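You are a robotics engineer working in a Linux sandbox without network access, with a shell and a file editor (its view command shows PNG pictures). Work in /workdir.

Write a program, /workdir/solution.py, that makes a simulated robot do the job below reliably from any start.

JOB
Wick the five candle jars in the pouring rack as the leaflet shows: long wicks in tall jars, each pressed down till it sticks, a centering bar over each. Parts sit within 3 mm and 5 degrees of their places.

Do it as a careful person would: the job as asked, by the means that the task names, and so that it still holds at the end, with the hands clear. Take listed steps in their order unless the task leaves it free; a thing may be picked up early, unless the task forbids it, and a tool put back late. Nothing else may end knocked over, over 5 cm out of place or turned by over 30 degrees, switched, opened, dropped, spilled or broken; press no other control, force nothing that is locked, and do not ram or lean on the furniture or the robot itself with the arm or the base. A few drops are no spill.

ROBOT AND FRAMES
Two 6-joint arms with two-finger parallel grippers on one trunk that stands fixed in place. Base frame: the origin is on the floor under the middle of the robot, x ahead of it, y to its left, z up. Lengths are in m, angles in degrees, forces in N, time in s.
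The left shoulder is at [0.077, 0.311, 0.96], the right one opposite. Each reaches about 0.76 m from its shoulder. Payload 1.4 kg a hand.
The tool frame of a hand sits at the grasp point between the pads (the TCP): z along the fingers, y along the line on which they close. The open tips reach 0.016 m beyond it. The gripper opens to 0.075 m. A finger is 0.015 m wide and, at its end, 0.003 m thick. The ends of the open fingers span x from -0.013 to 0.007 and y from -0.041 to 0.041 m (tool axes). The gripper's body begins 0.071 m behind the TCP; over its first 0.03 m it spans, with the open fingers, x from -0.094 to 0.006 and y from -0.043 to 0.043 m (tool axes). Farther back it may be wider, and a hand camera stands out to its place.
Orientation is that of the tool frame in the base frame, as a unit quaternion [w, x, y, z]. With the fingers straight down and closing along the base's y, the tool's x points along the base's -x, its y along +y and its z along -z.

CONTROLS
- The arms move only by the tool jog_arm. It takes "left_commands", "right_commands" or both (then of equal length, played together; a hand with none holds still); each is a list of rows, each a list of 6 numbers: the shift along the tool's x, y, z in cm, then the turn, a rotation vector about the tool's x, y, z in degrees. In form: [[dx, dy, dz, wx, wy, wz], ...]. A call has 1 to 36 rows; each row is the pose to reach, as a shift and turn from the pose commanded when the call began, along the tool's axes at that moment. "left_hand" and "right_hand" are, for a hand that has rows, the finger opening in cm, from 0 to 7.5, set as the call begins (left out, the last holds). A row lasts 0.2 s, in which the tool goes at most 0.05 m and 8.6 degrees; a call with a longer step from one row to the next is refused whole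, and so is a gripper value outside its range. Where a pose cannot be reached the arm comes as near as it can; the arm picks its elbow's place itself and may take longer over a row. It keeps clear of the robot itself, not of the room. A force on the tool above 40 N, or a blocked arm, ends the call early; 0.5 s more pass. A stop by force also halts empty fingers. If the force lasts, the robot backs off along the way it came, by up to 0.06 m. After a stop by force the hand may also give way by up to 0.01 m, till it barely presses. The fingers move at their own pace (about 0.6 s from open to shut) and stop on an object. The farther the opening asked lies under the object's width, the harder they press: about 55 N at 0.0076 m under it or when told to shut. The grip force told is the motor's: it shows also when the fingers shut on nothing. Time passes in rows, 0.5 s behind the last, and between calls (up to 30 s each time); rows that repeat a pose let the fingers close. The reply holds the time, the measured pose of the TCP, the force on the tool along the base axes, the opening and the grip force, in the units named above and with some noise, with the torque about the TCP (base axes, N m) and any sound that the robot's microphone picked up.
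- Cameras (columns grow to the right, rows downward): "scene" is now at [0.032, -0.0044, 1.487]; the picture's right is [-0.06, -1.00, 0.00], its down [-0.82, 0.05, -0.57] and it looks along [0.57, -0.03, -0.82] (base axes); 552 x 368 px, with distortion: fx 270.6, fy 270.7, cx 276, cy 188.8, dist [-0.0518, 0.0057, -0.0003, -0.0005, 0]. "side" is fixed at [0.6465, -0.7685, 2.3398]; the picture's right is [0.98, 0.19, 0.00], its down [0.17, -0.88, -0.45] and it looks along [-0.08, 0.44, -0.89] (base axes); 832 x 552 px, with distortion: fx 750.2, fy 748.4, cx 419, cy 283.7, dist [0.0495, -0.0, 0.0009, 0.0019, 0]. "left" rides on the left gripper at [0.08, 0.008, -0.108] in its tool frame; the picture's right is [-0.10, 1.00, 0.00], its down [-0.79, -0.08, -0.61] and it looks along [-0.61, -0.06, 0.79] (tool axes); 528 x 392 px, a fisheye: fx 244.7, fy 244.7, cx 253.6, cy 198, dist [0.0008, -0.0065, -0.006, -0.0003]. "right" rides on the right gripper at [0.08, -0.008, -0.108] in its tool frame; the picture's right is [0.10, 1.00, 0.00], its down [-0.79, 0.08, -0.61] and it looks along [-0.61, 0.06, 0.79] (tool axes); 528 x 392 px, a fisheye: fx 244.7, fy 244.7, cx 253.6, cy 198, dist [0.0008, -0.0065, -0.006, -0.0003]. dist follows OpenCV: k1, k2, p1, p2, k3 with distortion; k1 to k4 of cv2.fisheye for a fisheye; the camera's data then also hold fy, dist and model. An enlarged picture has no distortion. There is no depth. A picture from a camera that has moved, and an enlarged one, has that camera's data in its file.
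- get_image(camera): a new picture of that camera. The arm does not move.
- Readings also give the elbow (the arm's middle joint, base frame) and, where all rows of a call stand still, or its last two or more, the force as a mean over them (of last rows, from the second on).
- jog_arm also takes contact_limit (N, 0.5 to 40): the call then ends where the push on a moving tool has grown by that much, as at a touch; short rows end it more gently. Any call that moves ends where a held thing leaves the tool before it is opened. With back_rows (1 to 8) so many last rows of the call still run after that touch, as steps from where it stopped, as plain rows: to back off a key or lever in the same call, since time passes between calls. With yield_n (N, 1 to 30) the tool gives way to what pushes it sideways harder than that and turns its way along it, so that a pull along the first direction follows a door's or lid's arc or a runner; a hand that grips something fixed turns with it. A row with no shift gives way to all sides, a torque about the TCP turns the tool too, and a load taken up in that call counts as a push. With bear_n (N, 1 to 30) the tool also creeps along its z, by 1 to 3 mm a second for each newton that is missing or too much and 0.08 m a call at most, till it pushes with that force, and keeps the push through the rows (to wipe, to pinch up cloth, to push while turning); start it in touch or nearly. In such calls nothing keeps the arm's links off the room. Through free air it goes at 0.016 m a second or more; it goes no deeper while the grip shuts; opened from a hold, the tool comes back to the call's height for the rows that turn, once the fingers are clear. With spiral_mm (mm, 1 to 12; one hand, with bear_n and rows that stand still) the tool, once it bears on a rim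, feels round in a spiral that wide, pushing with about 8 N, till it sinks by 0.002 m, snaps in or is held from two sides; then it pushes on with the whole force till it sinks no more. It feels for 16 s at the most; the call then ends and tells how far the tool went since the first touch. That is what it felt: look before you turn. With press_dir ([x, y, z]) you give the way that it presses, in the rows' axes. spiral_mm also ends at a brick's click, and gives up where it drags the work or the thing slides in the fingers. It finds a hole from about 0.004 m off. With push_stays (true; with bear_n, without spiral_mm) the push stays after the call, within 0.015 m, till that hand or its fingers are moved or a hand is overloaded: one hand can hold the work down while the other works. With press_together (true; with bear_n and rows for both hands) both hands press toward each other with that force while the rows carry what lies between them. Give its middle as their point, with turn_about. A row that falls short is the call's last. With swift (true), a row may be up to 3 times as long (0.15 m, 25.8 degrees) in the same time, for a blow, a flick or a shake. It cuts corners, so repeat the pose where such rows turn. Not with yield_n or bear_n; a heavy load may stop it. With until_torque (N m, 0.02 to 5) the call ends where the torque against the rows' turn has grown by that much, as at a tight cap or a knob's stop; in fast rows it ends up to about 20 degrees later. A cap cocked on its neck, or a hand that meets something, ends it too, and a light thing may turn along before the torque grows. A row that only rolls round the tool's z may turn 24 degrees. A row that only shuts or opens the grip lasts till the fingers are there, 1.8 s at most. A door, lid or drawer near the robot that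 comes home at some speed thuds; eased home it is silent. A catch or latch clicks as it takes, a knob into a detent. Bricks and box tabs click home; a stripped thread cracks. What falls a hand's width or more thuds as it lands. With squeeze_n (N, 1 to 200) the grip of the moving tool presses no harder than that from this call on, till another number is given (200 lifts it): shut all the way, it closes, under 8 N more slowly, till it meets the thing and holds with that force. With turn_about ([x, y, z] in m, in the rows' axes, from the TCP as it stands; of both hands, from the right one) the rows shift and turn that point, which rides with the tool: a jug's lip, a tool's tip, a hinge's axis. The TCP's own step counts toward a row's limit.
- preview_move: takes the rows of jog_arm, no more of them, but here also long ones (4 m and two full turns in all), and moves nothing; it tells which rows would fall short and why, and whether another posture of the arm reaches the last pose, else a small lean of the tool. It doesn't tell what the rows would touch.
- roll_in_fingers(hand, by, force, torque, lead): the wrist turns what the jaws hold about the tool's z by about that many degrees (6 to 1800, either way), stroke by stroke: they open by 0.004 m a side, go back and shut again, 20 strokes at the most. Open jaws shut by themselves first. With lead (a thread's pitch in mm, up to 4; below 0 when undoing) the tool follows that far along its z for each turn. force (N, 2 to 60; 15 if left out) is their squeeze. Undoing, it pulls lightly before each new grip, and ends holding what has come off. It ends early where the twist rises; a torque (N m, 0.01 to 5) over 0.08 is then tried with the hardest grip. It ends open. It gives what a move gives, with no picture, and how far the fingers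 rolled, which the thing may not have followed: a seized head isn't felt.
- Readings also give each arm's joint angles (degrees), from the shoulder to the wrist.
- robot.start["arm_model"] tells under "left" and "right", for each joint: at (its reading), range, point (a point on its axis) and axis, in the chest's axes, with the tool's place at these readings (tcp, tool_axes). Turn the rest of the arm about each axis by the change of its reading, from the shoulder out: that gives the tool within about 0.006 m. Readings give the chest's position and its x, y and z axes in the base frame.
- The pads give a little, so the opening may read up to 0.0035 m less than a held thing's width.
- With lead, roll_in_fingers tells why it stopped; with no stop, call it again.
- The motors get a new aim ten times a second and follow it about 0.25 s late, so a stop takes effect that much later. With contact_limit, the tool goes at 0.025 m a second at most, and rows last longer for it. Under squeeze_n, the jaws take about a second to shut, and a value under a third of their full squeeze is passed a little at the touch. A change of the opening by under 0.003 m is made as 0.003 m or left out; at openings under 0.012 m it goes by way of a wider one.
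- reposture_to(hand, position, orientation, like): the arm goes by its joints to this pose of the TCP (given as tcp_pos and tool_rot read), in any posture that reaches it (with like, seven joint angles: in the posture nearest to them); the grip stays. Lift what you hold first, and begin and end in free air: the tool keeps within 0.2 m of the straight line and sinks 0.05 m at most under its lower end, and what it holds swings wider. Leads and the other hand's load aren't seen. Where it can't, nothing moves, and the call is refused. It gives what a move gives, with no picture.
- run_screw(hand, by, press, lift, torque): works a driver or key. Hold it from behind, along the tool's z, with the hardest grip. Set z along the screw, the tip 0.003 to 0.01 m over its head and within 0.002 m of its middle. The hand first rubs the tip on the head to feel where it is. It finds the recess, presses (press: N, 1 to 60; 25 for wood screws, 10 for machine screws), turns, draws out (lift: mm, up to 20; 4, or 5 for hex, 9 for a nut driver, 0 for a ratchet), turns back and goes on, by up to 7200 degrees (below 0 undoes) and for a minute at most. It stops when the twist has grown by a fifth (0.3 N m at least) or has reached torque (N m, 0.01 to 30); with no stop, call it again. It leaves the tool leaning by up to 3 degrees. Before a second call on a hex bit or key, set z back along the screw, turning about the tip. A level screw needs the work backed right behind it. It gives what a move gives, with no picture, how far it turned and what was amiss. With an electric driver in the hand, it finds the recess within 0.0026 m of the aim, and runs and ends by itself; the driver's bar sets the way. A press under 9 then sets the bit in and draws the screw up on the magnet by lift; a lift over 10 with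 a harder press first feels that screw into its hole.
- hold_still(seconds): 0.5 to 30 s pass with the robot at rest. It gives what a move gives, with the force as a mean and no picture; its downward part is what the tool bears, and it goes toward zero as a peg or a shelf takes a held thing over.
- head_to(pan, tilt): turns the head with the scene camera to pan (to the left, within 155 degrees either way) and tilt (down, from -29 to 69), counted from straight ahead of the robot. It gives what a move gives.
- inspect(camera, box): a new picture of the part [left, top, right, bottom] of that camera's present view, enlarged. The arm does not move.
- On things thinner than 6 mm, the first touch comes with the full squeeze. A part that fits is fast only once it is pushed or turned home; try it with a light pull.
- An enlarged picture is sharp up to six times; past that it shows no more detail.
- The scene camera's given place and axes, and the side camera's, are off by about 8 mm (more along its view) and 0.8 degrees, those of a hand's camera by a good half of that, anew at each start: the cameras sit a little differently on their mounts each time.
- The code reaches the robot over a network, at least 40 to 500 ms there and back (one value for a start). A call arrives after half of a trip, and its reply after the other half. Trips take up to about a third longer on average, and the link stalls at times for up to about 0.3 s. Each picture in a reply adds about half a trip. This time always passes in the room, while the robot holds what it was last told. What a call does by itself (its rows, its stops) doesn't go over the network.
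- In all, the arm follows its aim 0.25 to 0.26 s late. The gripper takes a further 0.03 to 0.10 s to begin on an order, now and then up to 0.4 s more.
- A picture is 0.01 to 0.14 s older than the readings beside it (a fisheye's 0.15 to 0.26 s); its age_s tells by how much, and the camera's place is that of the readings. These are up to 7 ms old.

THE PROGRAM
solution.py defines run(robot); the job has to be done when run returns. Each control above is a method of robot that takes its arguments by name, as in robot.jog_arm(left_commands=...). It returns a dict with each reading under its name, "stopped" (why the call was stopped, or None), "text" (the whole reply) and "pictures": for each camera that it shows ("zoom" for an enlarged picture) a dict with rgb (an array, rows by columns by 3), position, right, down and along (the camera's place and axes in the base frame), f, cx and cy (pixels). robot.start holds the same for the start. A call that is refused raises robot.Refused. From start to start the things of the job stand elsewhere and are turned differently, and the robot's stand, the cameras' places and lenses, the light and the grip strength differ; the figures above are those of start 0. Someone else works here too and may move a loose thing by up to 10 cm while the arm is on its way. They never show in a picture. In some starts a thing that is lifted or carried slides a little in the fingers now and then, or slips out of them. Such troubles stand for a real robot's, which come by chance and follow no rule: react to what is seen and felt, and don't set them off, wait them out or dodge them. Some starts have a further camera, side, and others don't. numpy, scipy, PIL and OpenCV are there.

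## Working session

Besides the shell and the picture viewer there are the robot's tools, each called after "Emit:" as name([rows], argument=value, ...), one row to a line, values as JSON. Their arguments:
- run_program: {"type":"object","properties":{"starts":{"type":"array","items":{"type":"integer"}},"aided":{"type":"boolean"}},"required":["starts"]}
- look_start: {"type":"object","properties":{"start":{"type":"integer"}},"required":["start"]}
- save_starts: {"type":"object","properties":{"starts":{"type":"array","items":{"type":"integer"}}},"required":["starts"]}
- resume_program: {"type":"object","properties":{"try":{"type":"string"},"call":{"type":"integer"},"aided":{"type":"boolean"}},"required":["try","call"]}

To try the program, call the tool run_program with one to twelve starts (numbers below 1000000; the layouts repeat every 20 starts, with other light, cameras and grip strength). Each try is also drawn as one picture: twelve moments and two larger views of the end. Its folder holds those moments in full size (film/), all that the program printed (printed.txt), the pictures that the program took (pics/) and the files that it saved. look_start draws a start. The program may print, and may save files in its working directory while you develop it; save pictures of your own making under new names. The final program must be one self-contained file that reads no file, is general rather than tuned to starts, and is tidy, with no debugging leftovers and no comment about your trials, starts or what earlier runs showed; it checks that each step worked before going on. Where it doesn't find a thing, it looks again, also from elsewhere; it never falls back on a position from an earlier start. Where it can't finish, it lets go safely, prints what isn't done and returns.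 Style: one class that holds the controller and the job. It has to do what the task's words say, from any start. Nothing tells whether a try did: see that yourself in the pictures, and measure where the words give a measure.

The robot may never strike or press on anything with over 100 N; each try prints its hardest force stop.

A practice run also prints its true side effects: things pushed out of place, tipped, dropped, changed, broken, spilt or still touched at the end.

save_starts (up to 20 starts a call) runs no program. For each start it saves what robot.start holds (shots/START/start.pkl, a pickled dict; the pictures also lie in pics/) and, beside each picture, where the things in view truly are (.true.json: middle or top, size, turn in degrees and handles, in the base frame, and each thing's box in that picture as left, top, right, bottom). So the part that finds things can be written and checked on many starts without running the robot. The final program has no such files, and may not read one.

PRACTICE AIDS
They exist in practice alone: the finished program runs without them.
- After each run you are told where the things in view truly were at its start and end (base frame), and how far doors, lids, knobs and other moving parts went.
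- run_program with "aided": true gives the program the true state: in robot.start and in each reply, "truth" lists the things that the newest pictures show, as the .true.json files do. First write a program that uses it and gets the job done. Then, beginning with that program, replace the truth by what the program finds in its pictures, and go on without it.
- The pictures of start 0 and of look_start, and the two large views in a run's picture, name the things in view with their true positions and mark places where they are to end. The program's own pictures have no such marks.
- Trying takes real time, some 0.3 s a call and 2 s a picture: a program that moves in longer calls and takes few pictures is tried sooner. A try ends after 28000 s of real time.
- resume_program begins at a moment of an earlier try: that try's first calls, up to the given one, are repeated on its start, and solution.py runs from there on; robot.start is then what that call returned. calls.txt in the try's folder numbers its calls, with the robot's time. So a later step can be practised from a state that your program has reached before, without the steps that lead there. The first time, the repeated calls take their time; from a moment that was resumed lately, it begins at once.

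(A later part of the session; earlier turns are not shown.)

```bash
cd /workdir && cat dev/log.py dev/h1.py dev/vw.py dev/t9.py dev/vz.py dev/vx.py dev/t4.py; head -c 2500 runs/011_start11/out.txt; ls runs/011_start11 | head -30
```

```text
# ---- dev logging
import pickle, time, builtins, traceback, os
np.set_printoptions(precision=2,suppress=True,linewidth=220)
_out=open('out.txt','w');_t0=time.time();_n=[0,0];os.makedirs('views',exist_ok=True);_cur=[None,[]]
def log(*a): builtins.print(*a,file=_out,flush=True)
def f1(v):return '('+' '.join(f'{x:.1f}' for x in v)+')'
def pstr(T): return f"{f1(T[:3,3]*1000)} t{tilt_of(T)/DEG:.1f} y{yaw_of(T)/DEG:.1f}"
def _flush():
    v,fits=_cur
    if v is not None:
        p=dict(v.picture);p['rgb']=cv2.imencode('.jpg',p['rgb'],[1,96,cv2.IMWRITE_JPEG_SAMPLING_FACTOR,cv2.IMWRITE_JPEG_SAMPLING_FACTOR_444])[1]
        pickle.dump(dict(pic=p,hand=v.hand,fits=fits,snap=v.snap),open(f'views/{v.n:04d}.pkl','wb'))
    _cur[:]=[None,[]]
def wrap(name):
    def deco(f):
        old=getattr(CandleWicker,name);setattr(CandleWicker,name,lambda s,*a,**k:f(old,s,*a,**k))
    return deco
def snap(s):
    return dict(state=s.state.copy(),cov=s.covariance.astype(np.float32),parts=[(p.kind,p.size,p.pose,p.parent,p.states) for p in s.parts],arms={h:(a.reading,a.opening) for h,a in s.arms.items()})
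@wrap('new_view')
def _(old,s,hand,picture):
    _flush();v=old(s,hand,picture);_n[1]+=1;v.n=_n[1];v.snap=snap(s);_cur[0]=v;log(f"    view {v.n} {hand} f{picture['f']:.0f} grain {v.grain:.3f}");return v
@wrap('track')
def _(old,s,view,part,*a,**k):
    T=s.where(part);rec=[];m=s.match
    def mm(*x):
        f=m(*x);rec.append(f);return f
    s.match=mm
    try:r=old(s,view,part,*a,**k)
    finally:del s.match
    d=twist_between(T,s.where(part))
    for f in rec:
        if f is not None:_cur[1].append((part.kind,part.size,f))
    log(f"      {part.name}: {r}",' '.join('-' if f is None else f'q{f.quality:.2f}/s{f.strain:.0f}/v{f.share:.2f}' for f in rec),'d',f1(d[:3]*1000),f1(d[3:]/DEG),'now',pstr(s.where(part)));return r
@wrap('jog')
def _(old,s,hand,commands,**k):
    r=old(s,hand,commands,**k);a=s.arms[hand];d=twist_between(commands[-1],a.reading);R=s.reply
    log(f"    jog {hand} n{len(commands)} {k or ''} t{R['clock']:.0f} at",f1(s.where(hand)[:3,3]*1000),'lag',f1(d[:3]*1000),f1(d[3:]/DEG),'F',f1(R[hand+'_contact_force']),'w',R[hand+'_width'],r or '')
    extra=[l for l in R['text'].split('\n') if l.strip() and not l.startswith(('clock','left','right','chest','head'))]
    if extra:log('       TEXT',' | '.join(extra)[:400])
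    return r
@wrap('steer')
def _(old,s,hand,tool,*a,**k):
    r=old(s,hand,tool,*a,**k);d=twist_between(tool,s.where(hand));log('      err',f1(d[:3]*1000),f1(d[3:]/DEG),'push',*a[:1],'trim',f1(s.arms[hand].trim[:3]*1000));return r
for _name in('travel','park','pick','release','put_down','insert','post_watch','study_rack'):
    def _mk(name):
        @wrap(name)
        def _(old,s,*a,**k):
            log(f"  {name}",*[x if isinstance(x,(str,int)) else getattr(x,'name','') for x in a],f'[{time.time()-_t0:.0f}s]');return old(s,*a,**k)
    _mk(_name)
def arms_report(s):
    for h in HANDS:x=s.state[s.arms[h].states];log(h,x[:10]/DEG,x[10:13]/MM,x[13:16]/DEG,x[TIP]/MM,x[MOUNT]*np.repeat([1000,57.3],3))
class Proxy:
    def __init__(s,r):s._r=r;s.start=r.start;s.Refused=r.Refused;s.n=0
    def __getattr__(s,k):
        f=getattr(s._r,k)
        def g(*a,**kw):
            s.n+=1;r=f(*a,**kw)
            if r.get('truth') and r.get('pictures'):s.truth=r['truth']
            return r
        return g
def checkpoint(s,tag,**extra):
    r=s.robot;s.robot=None;rep=s.reply;s.reply={k:v for k,v in rep.items() if k not in('pictures','truth')}
    pickle.dump((s.__dict__,extra,r.n),open(f'ck_{tag}.pkl','wb'));s.robot=r;s.reply=rep;log('CHECKPOINT',tag,'call',r.n)
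def restore(robot,path):
    d,extra,n=pickle.load(open(path,'rb'));s=CandleWicker.__new__(CandleWicker);s.__dict__.update(d);s.robot=Proxy(robot);s.robot.n=n;return s,extra
def aided_init(robot,views=6):
    s=CandleWicker(Proxy(robot));pickle.dump(robot.start,open('start.pkl','wb'))
    for t in robot.start['truth']:
        p,T=part_of(t);p.plain=t['tilt']==0 and t['foot_top_z'][0]>.748;s.add_part(p,T,[2*MM,2*MM,MM,DEG,DEG,2*DEG]);s.rest_on_board(p)
    s.rack=[p for p in s.parts if p.kind=='rack'][0]
    c=np.mean([p.pose[:3,3] for p in s.parts if p.kind=='wick'],0);s.board=new_part('board');s.add_part(s.board,frame([c[0]+.083,c[1]-.04,BOARD]),[MM]*6)
    return s
def part_of(t):
    n=t['name'];kind=n.split()[-1];size={'short':'short','tall':'tall','long':'tall'}.get(n.split()[0]);p=new_part(kind,size)
    return p,level_frame([*t['centre'][:2],round(t['foot_top_z'][0]/.011-.18)*.011+.002],t['yaw']*DEG)
def truths(s,T):
    for t in s.robot.truth:
        if np.linalg.norm(np.array(t['centre'][:2])-T[:2,3])<.03 and 'rack' not in t['name']:log('   TRUTH',{k:v for k,v in t.items() if k not in('size','box')})
def press_wick(s,hand,aim,survey):
    for F in LEVELS:
        log(' PRESS',F);s.steer(hand,aim(0),F,pace=.006,rest=7);survey();truths(s,aim(0));s.steer(hand,aim(0),.5,pace=.008)
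        s.steer(hand,aim(.003),-1.5,pace=.004,rest=2);survey();truths(s,aim(0));s.steer(hand,aim(0),1,pace=.004,rest=1)
CandleWicker.press_wick=press_wick
LEVELS=(3,6,10,15)
def run(robot):
    s=aided_init(robot);STATIONS=(2,1)
    try:
        for h in('right','left'):s.study_rack(h,6)
        arms_report(s);done=[]
        for kind in('jar','wick','bar'):
            checkpoint(s,kind,done=done)
            for k in STATIONS:
                log('=====',kind,k);goal=s.place_of(kind,k);rise=s.way_in(kind,k)+.015
                opts=[(s.plan_move(p,goal,rise),p) for p in s.parts if p.kind==kind and p.size in(None,LEAFLET_ORDER[k]) and not any(p is d for d in done) and p.plain][:2]
                m,p=min(opts,key=lambda o:o[0].cost)
                while True:
                    log('move',m.hand,m.cost,m.width,m.stop is not None,pstr(m.tool),'lean',-np.arcsin(m.tool[2,0])/DEG)
                    s.pick(m,p)
                    if m.stop is None:break
                    s.put_down(m.hand,p,m.stop);m=s.plan_move(p,goal,rise)
                s.insert(m.hand,p,k);done.append(p);truths(s,goal)
        for h in HANDS:s.park(h)
    except Exception: log(traceback.format_exc())
    _flush();arms_report(s)
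    for p in s.parts:log(p.name,pstr(s.where(p)))
import sys;sys.path[:0]=['dev','.']
from t1 import *
def load(run,n):
    d=pickle.load(open(f'runs/{run}/views/{n:04d}.pkl','rb'));d['pic']['rgb']=cv2.imdecode(d['pic']['rgb'],1);return d
if __name__=='__main__':
    run=sys.argv[1];ims=[];raw='raw' in sys.argv
    for n in [int(a) for a in sys.argv[2:] if a!='raw']:
        d=load(run,n);im=overlay(SimpleNamespace(picture=d['pic']),[] if raw else [f for _,_,f in d['fits']],1.5)
        cv2.putText(im,f"{n} {d['hand']}",(5,25),0,.9,(255,255,0),2);ims.append(im)
    c=min(len(ims),3);k=600 if len(ims)>2 else 790;sheet(ims,'v/a.png',c,k,k)
import copy
_cache={}
def rebuild(run,n):
    st=pickle.load(open(f'runs/{run}/start.pkl','rb'));d=load(run,n)
    w=CandleWicker(SimpleNamespace(start=st));sn=d['snap'];w.state=sn['state'];w.covariance=sn['cov'].astype(float)
    for k,sz,pose,par,sts in sn['parts']:
        if (k,sz) not in _cache:_cache[k,sz]=new_part(k,sz)
        p=copy.copy(_cache[k,sz]);p.pose,p.parent,p.states=pose,par,sts;w.parts.append(p)
        if k in('rack','board'):setattr(w,k,p)
    for h in HANDS:w.arms[h].reading,w.arms[h].opening=sn['arms'][h]
    return w,w.new_view(d['hand'],d['pic']),d
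from vw import *
np.set_printoptions(precision=1)
run=sys.argv[1]
for n in map(int,sys.argv[2:]):
    w,v,d=rebuild(run,n);print(n,d['hand'],'age',d['pic'].get('age_s'),'cam',w.camera(v.hand)[0][:3,3]*1000);F={}
    for k,sz,f in d['fits']:
        p=min([p for p in w.parts if p.kind==k],key=lambda p:np.linalg.norm(w.where(p)[:3,3]-f.pose[:3,3]))
        if k in F:continue
        g=w.fit_known(v,p,slack=(3*MM,3*DEG));F[k]=g;top=carry(g.pose,UP*p.height) if k!='rack' else carry(g.pose,ring_seat(1)+UP*.02)
        J=lever(top-g.pose[:3,3])[:3];C=J@np.linalg.inv(g.weights.T@g.weights+np.diag(np.repeat([.01,.1],3)**-2.))@J.T
        print('  ',k,f'q{g.quality:.2f}','top',top*1000,'sd',np.sqrt(np.diag(C))*1000,'axis',g.pose[:2,2]/DEG)
from vw import *
run=sys.argv[1];ims=[]
for spec in sys.argv[2:]:
    n,*box=map(int,spec.split(','));d=load(run,n);k=5
    im=overlay(SimpleNamespace(picture=d['pic']),[f for _,_,f in d['fits']][-1:],k)
    ims.append(im[box[1]*k:box[3]*k,box[0]*k:box[2]*k])
sheet(ims,'v/a.png',1,1400,420,tags=sys.argv[2:])
from vw import *
run=sys.argv[1];ims=[]
for spec in sys.argv[2:]:
    n,*box=map(int,spec.split(','));im=load(run,n)['pic']['rgb'].astype(np.float32)
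    if box:im=im[box[1]:box[3],box[0]:box[2]]
    im=np.log(cv2.GaussianBlur(im,(0,0),.7)+10);lo,hi=np.percentile(im,[1,99]);ims.append(np.clip((im-lo)/(hi-lo)*255,0,255).astype(np.uint8))
sheet(ims,'v/a.png',min(3,len(ims)),520,520,tags=sys.argv[2:])
import sys,json;sys.path[:0]=['dev','.']
from t1 import *
def setup(s):
    st=pickle.load(open(f'shots/{s}/start.pkl','rb'));w=CandleWicker(SimpleNamespace(start=st));tr={}
    import glob
    for f in glob.glob(f'shots/{s}/pics/*.true.json'):
        j=json.load(open(f))
        for t in (j if isinstance(j,list) else j['things']):tr[tuple(t['centre'])]=t
    for t in tr.values():
        p,T=part_of(t)
        if t['tilt']>5:T[2,3]=.745
        w.add_part(p,T,[MM]*6)
    w.rack=[p for p in w.parts if p.kind=='rack'][0]
    c=np.mean([p.pose[:3,3] for p in w.parts if p.kind=='wick'],0);w.board=new_part('board');w.add_part(w.board,frame([c[0]+.083,c[1]-.04,BOARD]),[MM]*6)
    return w
if __name__=='__main__':
  for s in map(int,sys.argv[1:]):
    w=setup(s);t0=time.time();done=[];print('start',s)
    for kind in('jar','wick','bar'):
        out=[]
        for k in(0,2,4,1,3):
            goal=w.where(w.rack)@w.seat(kind,k)
            opts=[(w.plan_move(p,goal,w.way_in(kind,k)+.015),p) for p in w.parts if p.kind==kind and p.size in(None,LEAFLET_ORDER[k]) and not any(p is d for d in done)][:1]
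            m,p=min(opts,key=lambda o:o[0].cost);out.append(f"{m.hand[0]}{m.cost:.1f}{'*' if m.stop is not None else ''}/{np.degrees(np.arcsin(m.tool[2,0])):.0f}/{m.width*1000:.0f}")
            p.pose=goal;done.append(p)
        print('  ',kind,' '.join(out),round(time.time()-t0))
  study_rack right 6 [0s]
  travel right  [0s]
    jog right n20  t5 at (433.9 -194.4 943.5) lag (0.3 0.1 0.0) (-0.2 0.2 0.0) F (-1.3 0.3 -0.8) w 0.075 
    view 1 right f524 grain 0.033
    jog right n1 {'right_hand': 4.0} t6 at (433.8 -193.9 943.5) lag (0.1 0.6 0.0) (-0.2 0.1 0.0) F (0.9 0.3 0.4) w 0.04 
    view 2 right f772 grain 0.031
    jog right n1 {'right_hand': 7.5} t7 at (433.9 -194.2 943.4) lag (0.2 0.3 -0.1) (-0.2 0.1 0.0) F (1.2 -0.4 0.6) w 0.075 
    view 3 right f611 grain 0.019
      rack: True q0.77/s1/v1.00 d (-0.1 0.0 -0.0) (-0.0 -0.0 -0.3) now (490.9 20.0 750.0) t0.0 y-99.3
  travel right  [9s]
  park left [9s]
    jog left n13  t11 at (289.9 440.3 971.7) lag (-0.1 0.3 1.7) (-0.1 0.2 -0.1) F (-3.1 -1.5 -2.4) w 0.075 
    jog right n24  t17 at (354.8 64.3 944.7) lag (1.4 -0.9 1.2) (-0.0 0.2 -0.2) F (-0.1 -2.0 -0.4) w 0.075 
    view 4 right f341 grain 0.017
      rack: True q0.73/s4/v1.00 q0.73/s1/v1.00 d (-0.2 -0.0 0.0) (0.0 0.1 -0.1) now (490.7 20.0 750.0) t0.1 y-99.4
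  travel right  [17s]
    jog right n31  t25 at (444.6 -45.9 989.8) lag (0.7 0.5 0.8) (0.2 -0.4 -0.2) F (0.7 0.5 0.0) w 0.075 
    view 5 right f353 grain 0.019
      rack: True q0.67/s3/v1.00 q0.68/s1/v1.00 d (-0.0 -0.0 -0.0) (-0.0 -0.0 0.0) now (490.7 20.0 750.0) t0.1 y-99.4
  travel right  [25s]
    jog right n22  t30 at (361.4 -46.5 941.0) lag (-0.1 -1.0 -2.1) (-0.5 -0.1 0.2) F (0.1 0.8 0.1) w 0.075 
    view 6 right f360 grain 0.020
      rack: True q0.72/s1/v1.00 q0.73/s0/v1.00 d (0.0 -0.0 0.0) (0.0 0.0 -0.0) now (490.7 20.0 750.0) t0.1 y-99.4
  travel right  [30s]
    jog right n28  t38 at (495.7 -92.6 930.9) lag (-0.1 0.2 1.9) (0.0 -0.6 0.3) F (-2.3 0.4 -1.3) w 0.075 
    view 7 right f423 grain 0.019
      rack: True q0.75/s2/v0.69 d (0.0 -0.0 0.0) (-0.0 -0.0 -0.1) now (490.7 19.9 750.0) t0.1 y-99.5
  travel right  [37s]
    jog right n21  t43 at (454.9 -25.8 921.3) lag (-0.9 -0.9 -3.5) (-0.2 0.7 -0.6) F (1.7 1.0 0.2) w 0.075 
    view 8 right f474 grain 0.021
      rack: True q0.77/s5/v0.84 d (-0.0 0.0 0.0) (-0.0 0.0 0.2) now (490.6 20.0 750.0) t0.1 y-99.3
  study_rack left 6 [42s]
  travel left  [42s]
    jog left n23  t48 at (423.9 219.4 943.8) lag (-0.2 2.1 0.6) (0.4 0.3 0.4) F (-1.1 -0.2 -0.5) w 0.075 
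    view 9 left f526 grain 0.020
    jog left n1 {'left_hand': 4.0} t50 at (423.3 218.6 944.0) lag (-0.8 0.9 0.6) (0.2 0.2 0.1) F (-1.4 0.1 0.3) w 0.04 
    view 10 left f810 grain 0.018
    jog left n1 {'left_hand': 7.5} t51 at (424.3 218.3 944.4) lag (0.2 0calls.txt
ck_bar.pkl
ck_jar.pkl
ck_wick.pkl
film
film.png
out.txt
pics
printed.txt
solution.py
start.pkl
views
```

View /workdir/start0/pics/000_scene.png

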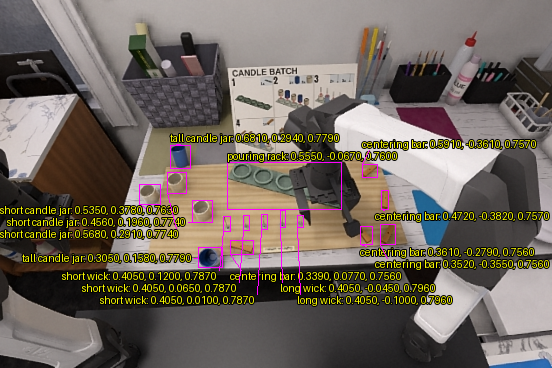

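```bash
cd /workdir && cat dev/t1.py dev/t3.py dev/fitc.py; grep -n "=====" runs/011_start11/out.txt; ls runs/005_start1/ runs/005_start1/pics | head -40
```

```text
import sys,pickle,time;sys.path[:0]=['dev','.']
import main as m;from main import *;from sheet import sheet
np.set_printoptions(precision=2,suppress=True,linewidth=200)
def overlay(view,fits,k=1.5):
    im=cv2.resize(view.picture['rgb'],None,fx=k,fy=k,interpolation=cv2.INTER_CUBIC)
    for f in fits:
        if f is None: continue
        for x,s in zip(project(view.picture,f.camera,f.points),f.support):
            cv2.circle(im,tuple(int(a) for a in np.round(((x+.5)*k-.5)*8)),8,(0,255,0) if s>.4 else (255,0,0),-1,cv2.LINE_AA,3)
    return im
def part_of(t):
    n=t['name'];kind=n.split()[-1];size={'short':'short','tall':'tall','long':'tall'}.get(n.split()[0]);p=new_part(kind,size)
    return p,level_frame([*t['centre'][:2],round(t['foot_top_z'][0]/.011-.18)*.011+.002],t['yaw']*DEG)
def feed(w,l):
    w.reply=l['read']
    for h in HANDS:w.arms[h].opening=l['read'][h+'_width'];w.note_motion(h,w.reading(h))
    return w.new_view(l['h'],l['pic'])
if __name__=='__main__':
  ims=[]
  for run in('005_start1','005_start9','005_start14'):
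    st=pickle.load(open(f'runs/{run}/start.pkl','rb'));L=pickle.load(open(f'runs/{run}/log.pkl','rb'))
    w=CandleWicker(SimpleNamespace(start=st))
    a=w.arms['right'];q=np.array([[.3,.4,1.2,.9,1.2,-1.]]);print(backward(a,forward(a,q[0])[0][None]))
    for t in st['truth']:
        if t['tilt']==0:p,T=part_of(t);w.add_part(p,T,[MM,MM,.1*MM,.1*DEG,.1*DEG,.5*DEG])
    rack=[p for p in w.parts if p.kind=='rack'][0];out=[];t0=time.time()
    for l in L:
        v=feed(w,l)
        if l['tag']=='finger':
            f=w.fit_known(v,l['h'],SimpleNamespace(kind='fingers',edges=np.vstack(finger_edges(l['read'][l['h']+'_width']))));w.absorb(l['h'],l['h'],f)
            print(l['h'],round(f.quality,2),round(f.strain,1),w.state[w.arms[l['h']].states[MOUNT]]*np.repeat([1000,57.3],3))
            if run=='005_start1' and l['h']=='left':ims.append(overlay(v,[f]))
        if l['tag']=='calz':
            f=w.fit_known(v,rack);out.append(f'{f.quality:.2f}/{f.strain:.0f}')
            if f.quality>.5:w.absorb(l['h'],rack,f)
    print(' '.join(out),time.time()-t0)
    for h in HANDS:x=w.state[w.arms[h].states];print(x[:10]/DEG,x[10:13]/MM,x[13:16]/DEG,x[TIP]/MM,x[MOUNT]*np.repeat([1000,57.3],3))
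    pickle.dump((w.state,w.covariance,[p.pose for p in w.parts]),open(f'dev/{run}.pkl','wb'))
  sheet(ims,'v/a.png',3,600,600)
import sys;sys.path[:0]=['dev','.']
from t1 import *
ims=[]
for run in('005_start1','005_start9','005_start14'):
    st=pickle.load(open(f'runs/{run}/start.pkl','rb'));L=pickle.load(open(f'runs/{run}/log.pkl','rb'))
    w=CandleWicker(SimpleNamespace(start=st))
    for t in st['truth']:
        if t['tilt']==0:p,T=part_of(t);w.add_part(p,T,[MM,MM,.1*MM,.3*DEG,.3*DEG,.5*DEG])
    rack=[p for p in w.parts if p.kind=='rack'][0];wide=[]
    for l in L:
        v=feed(w,l)
        if l['tag']=='finger':
            f=w.fit_known(v,l['h'],SimpleNamespace(kind='fingers',edges=np.vstack(finger_edges(l['read'][l['h']+'_width']))));w.absorb(l['h'],l['h'],f)
        if l['tag']=='cal':last=v
        if l['tag']=='calz':
            f=w.fit_known(v,rack)
            if f.quality>.5:w.absorb(l['h'],rack,f);wide.append((last,w.camera(l['h'])[0]))
    X,Y=np.meshgrid(np.arange(.9,.1,-.002),np.arange(.65,-.65,-.002),indexing='ij');P=np.dstack([X,Y,X*0+.75]);st_=[]
    for v,c in wide:
        u=project(v.picture,c,P);im=sample(v.picture['rgb'],u).astype(float);im[~in_picture(v.picture,u)|(u[...,1]>200)&(abs(u[...,0]-254)<150)|(im.max(2)<60)]=np.nan;st_.append(im)
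    im=np.nan_to_num(np.nanmedian(st_,axis=0)).astype(np.uint8)
    for x in np.arange(.2,.9,.1):cv2.putText(im,f'{x:.1f}',(0,int((.9-x)/.002)),0,.4,(255,0,0));cv2.line(im,(0,int(round((.9-x)/.002))),(30,int(round((.9-x)/.002))),(255,0,0))
    for y in np.arange(-.6,.65,.1):cv2.putText(im,f'{y:.1f}',(int((.65-y)/.002),395),0,.4,(255,0,0));cv2.line(im,(int(round((.65-y)/.002)),370),(int(round((.65-y)/.002)),400),(255,0,0))
    ims.append(im);pickle.dump(wide,open(f'dev/wide_{run}.pkl','wb'))
sheet(ims,'v/a.png',2,975,600)
# refit model constants: fitc.py kind "A,B,C[0]" run...
from vw import *
import glob,copy
kind=sys.argv[1];names=sys.argv[2].split(',');runs=sys.argv[3:]
def get(n):return eval(n,m.__dict__)
def put(n,v):
    if '[' in n:b,i=n[:-1].split('[');t=list(getattr(m,b));t[int(i)]=v;setattr(m,b,tuple(t))
    else:setattr(m,n,v)
def edges(size):
    return {'rack':lambda:m.rack_edges(),'jar':lambda:m.jar_edges(m.JAR_HEIGHT[size]),'wick':lambda:m.wick_edges(m.WICK_HEIGHT[size]),'bar':lambda:m.bar_edges()}[kind]()
V=[];cache={}
for run in runs:
    st=pickle.load(open(f'runs/{run}/start.pkl','rb'));files=sorted(glob.glob(f'runs/{run}/views/*.pkl'));files=files[::1+len(files)*len(runs)//260]
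    for fn in files:
        d=load(run,int(fn[-8:-4]));fits=[(sz,f) for k,sz,f in d['fits'] if k==kind and f.quality>.55 and len(f.points)>60]
        if not fits or d['pic'].get('model'):continue
        w=CandleWicker(SimpleNamespace(start=st));sn=d['snap'];w.state=sn['state'];w.covariance=sn['cov'].astype(float)
        for k,sz,pose,par,sts in sn['parts']:
            if (k,sz) not in cache:cache[k,sz]=new_part(k,sz)
            p=copy.copy(cache[k,sz]);p.pose,p.parent,p.states=pose,par,sts;w.parts.append(p)
        for h in HANDS:w.arms[h].reading,w.arms[h].opening=sn['arms'][h]
        sz,f=max(fits,key=lambda x:x[1].quality);p=min([p for p in w.parts if p.kind==kind],key=lambda p:np.linalg.norm(w.where(p)[:3,3]-f.pose[:3,3]))
        v=w.new_view(d['hand'],d['pic']);V.append(SimpleNamespace(v=v,p=p,w=w,cam=f.camera,pose=f.pose,hid=w.screens(but=p),n=fn))
print(len(V),'views')
for it,(reach,width) in enumerate([(8,2.5),(6,2),(5,1.5),(4,1.2),(3,1),(3,1),(3,1)]):
    H=np.eye(len(names))/(.003)**2;g=np.zeros(len(names));stats={};Q=[];back=[]
    E={}
    for sz in{x.p.size for x in V}:
        e=edges(sz);ds=[]
        for n in names:v0=get(n);put(n,v0+1e-5);ds.append(np.vstack(edges(sz)));put(n,v0)
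        E[sz]=(numbered(e),ds,np.concatenate([[i]*len(x) for i,x in enumerate(e)]))
    for x in V:
        e,ds,grp=E[x.p.size];x.p.edges=e
        if it<2:
            f=x.w.refine(x.v,x.cam,x.p,x.pose,x.pose,np.diag(np.repeat([.002,.02],3)**2),10 if it==0 else 4,x.hid)
            if f:x.pose=f.pose
        eye=carry(inverse(x.pose),x.cam[:3,3]);P,fa=outline(e,eye);fa&=~hidden_by_part(x.p,eye,P,True);W=carry(x.pose,P);px=project(x.v.picture,x.cam,W);fa&=in_picture(x.v.picture,px)&~x.hid(x.cam[:3,3],W)
        if fa.sum()<30:continue
        W=W[fa];px=px[fa];al=project(x.v.picture,x.cam,W+1e-4*e[fa,3:6]@x.pose[:3,:3].T)-px;N=unit(al[:,::-1]*[1,-1])
        A=np.einsum('ni,nij->nj',N,x.w.pixel_slopes(x.v,x.cam,x.pose,W));B=np.array([((project(x.v.picture,x.cam,carry(x.pose,outline(d,eye)[0][fa]))-px)*N).sum(1)/1e-5 for d in ds]).T
        off,stg,ex=edge_peaks(x.v,px,N,reach);k=stg*np.exp(-.5*(ex/width)**2);wt=np.minimum(k.sum(1),1);r=(k*ex).sum(1)/np.maximum(k.sum(1),1e-9);Q.append(wt.mean())
        sc=np.linalg.norm(A[:,:3],axis=1);W2=wt/(.3**2+(1e-4*sc)**2)/max(len(r)/25,1)
        Haa=A.T@(A*W2[:,None])+np.diag(np.repeat([.003,.02],3)**-2.);Hab=A.T@(B*W2[:,None]);S=np.linalg.solve(Haa,np.c_[Hab,A.T@(W2*r)])
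        H+=B.T@(B*W2[:,None])-Hab.T@S[:,:-1];g+=B.T@(W2*r)-Hab.T@S[:,-1];back.append((x,S))
        for i in set(grp[fa]):stats.setdefault(i if kind!='rack' or i<4 else 4+(i-4)%4,[]).append(wt[grp[fa]==i])
    dx=np.linalg.solve(H,g)
    for n,v in zip(names,dx):put(n,get(n)+v)
    for x,S in back:x.pose=nudged(x.pose,S[:,-1]-S[:,:-1]@dx)
    if it in(0,3,6):print(it,f'q{np.mean(Q):.3f}',' '.join(f'{n}={get(n)*1000:.2f}' for n in names))
print('sd',np.sqrt(np.diag(np.linalg.inv(H)))*1000);print('support',{int(i):(round(float(np.concatenate(v).mean()),2),len(np.concatenate(v))//len(V)) for i,v in sorted(stats.items())})
66:===== jar 2
210:===== jar 1
358:===== wick 2
645:===== wick 1
923:===== bar 2
1123:===== bar 1
runs/005_start1/:
calls.txt
film
film.png
log.pkl
out.txt
pics
printed.txt
solution.py
start.pkl

runs/005_start1/pics:
000_left.json
000_left.png
000_right.json
000_right.png
000_scene.json
000_scene.png
000_side.json
000_side.png
005_zoom.json
005_zoom.png
007_zoom.json
007_zoom.png
010_zoom.json
010_zoom.png
014_left.json
014_left.png
015_zoom.json
015_zoom.png
017_left.json
017_left.png
018_zoom.json
018_zoom.png
021_left.json
021_left.png
022_zoom.json
022_zoom.png
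024_left.json
024_left.png
```

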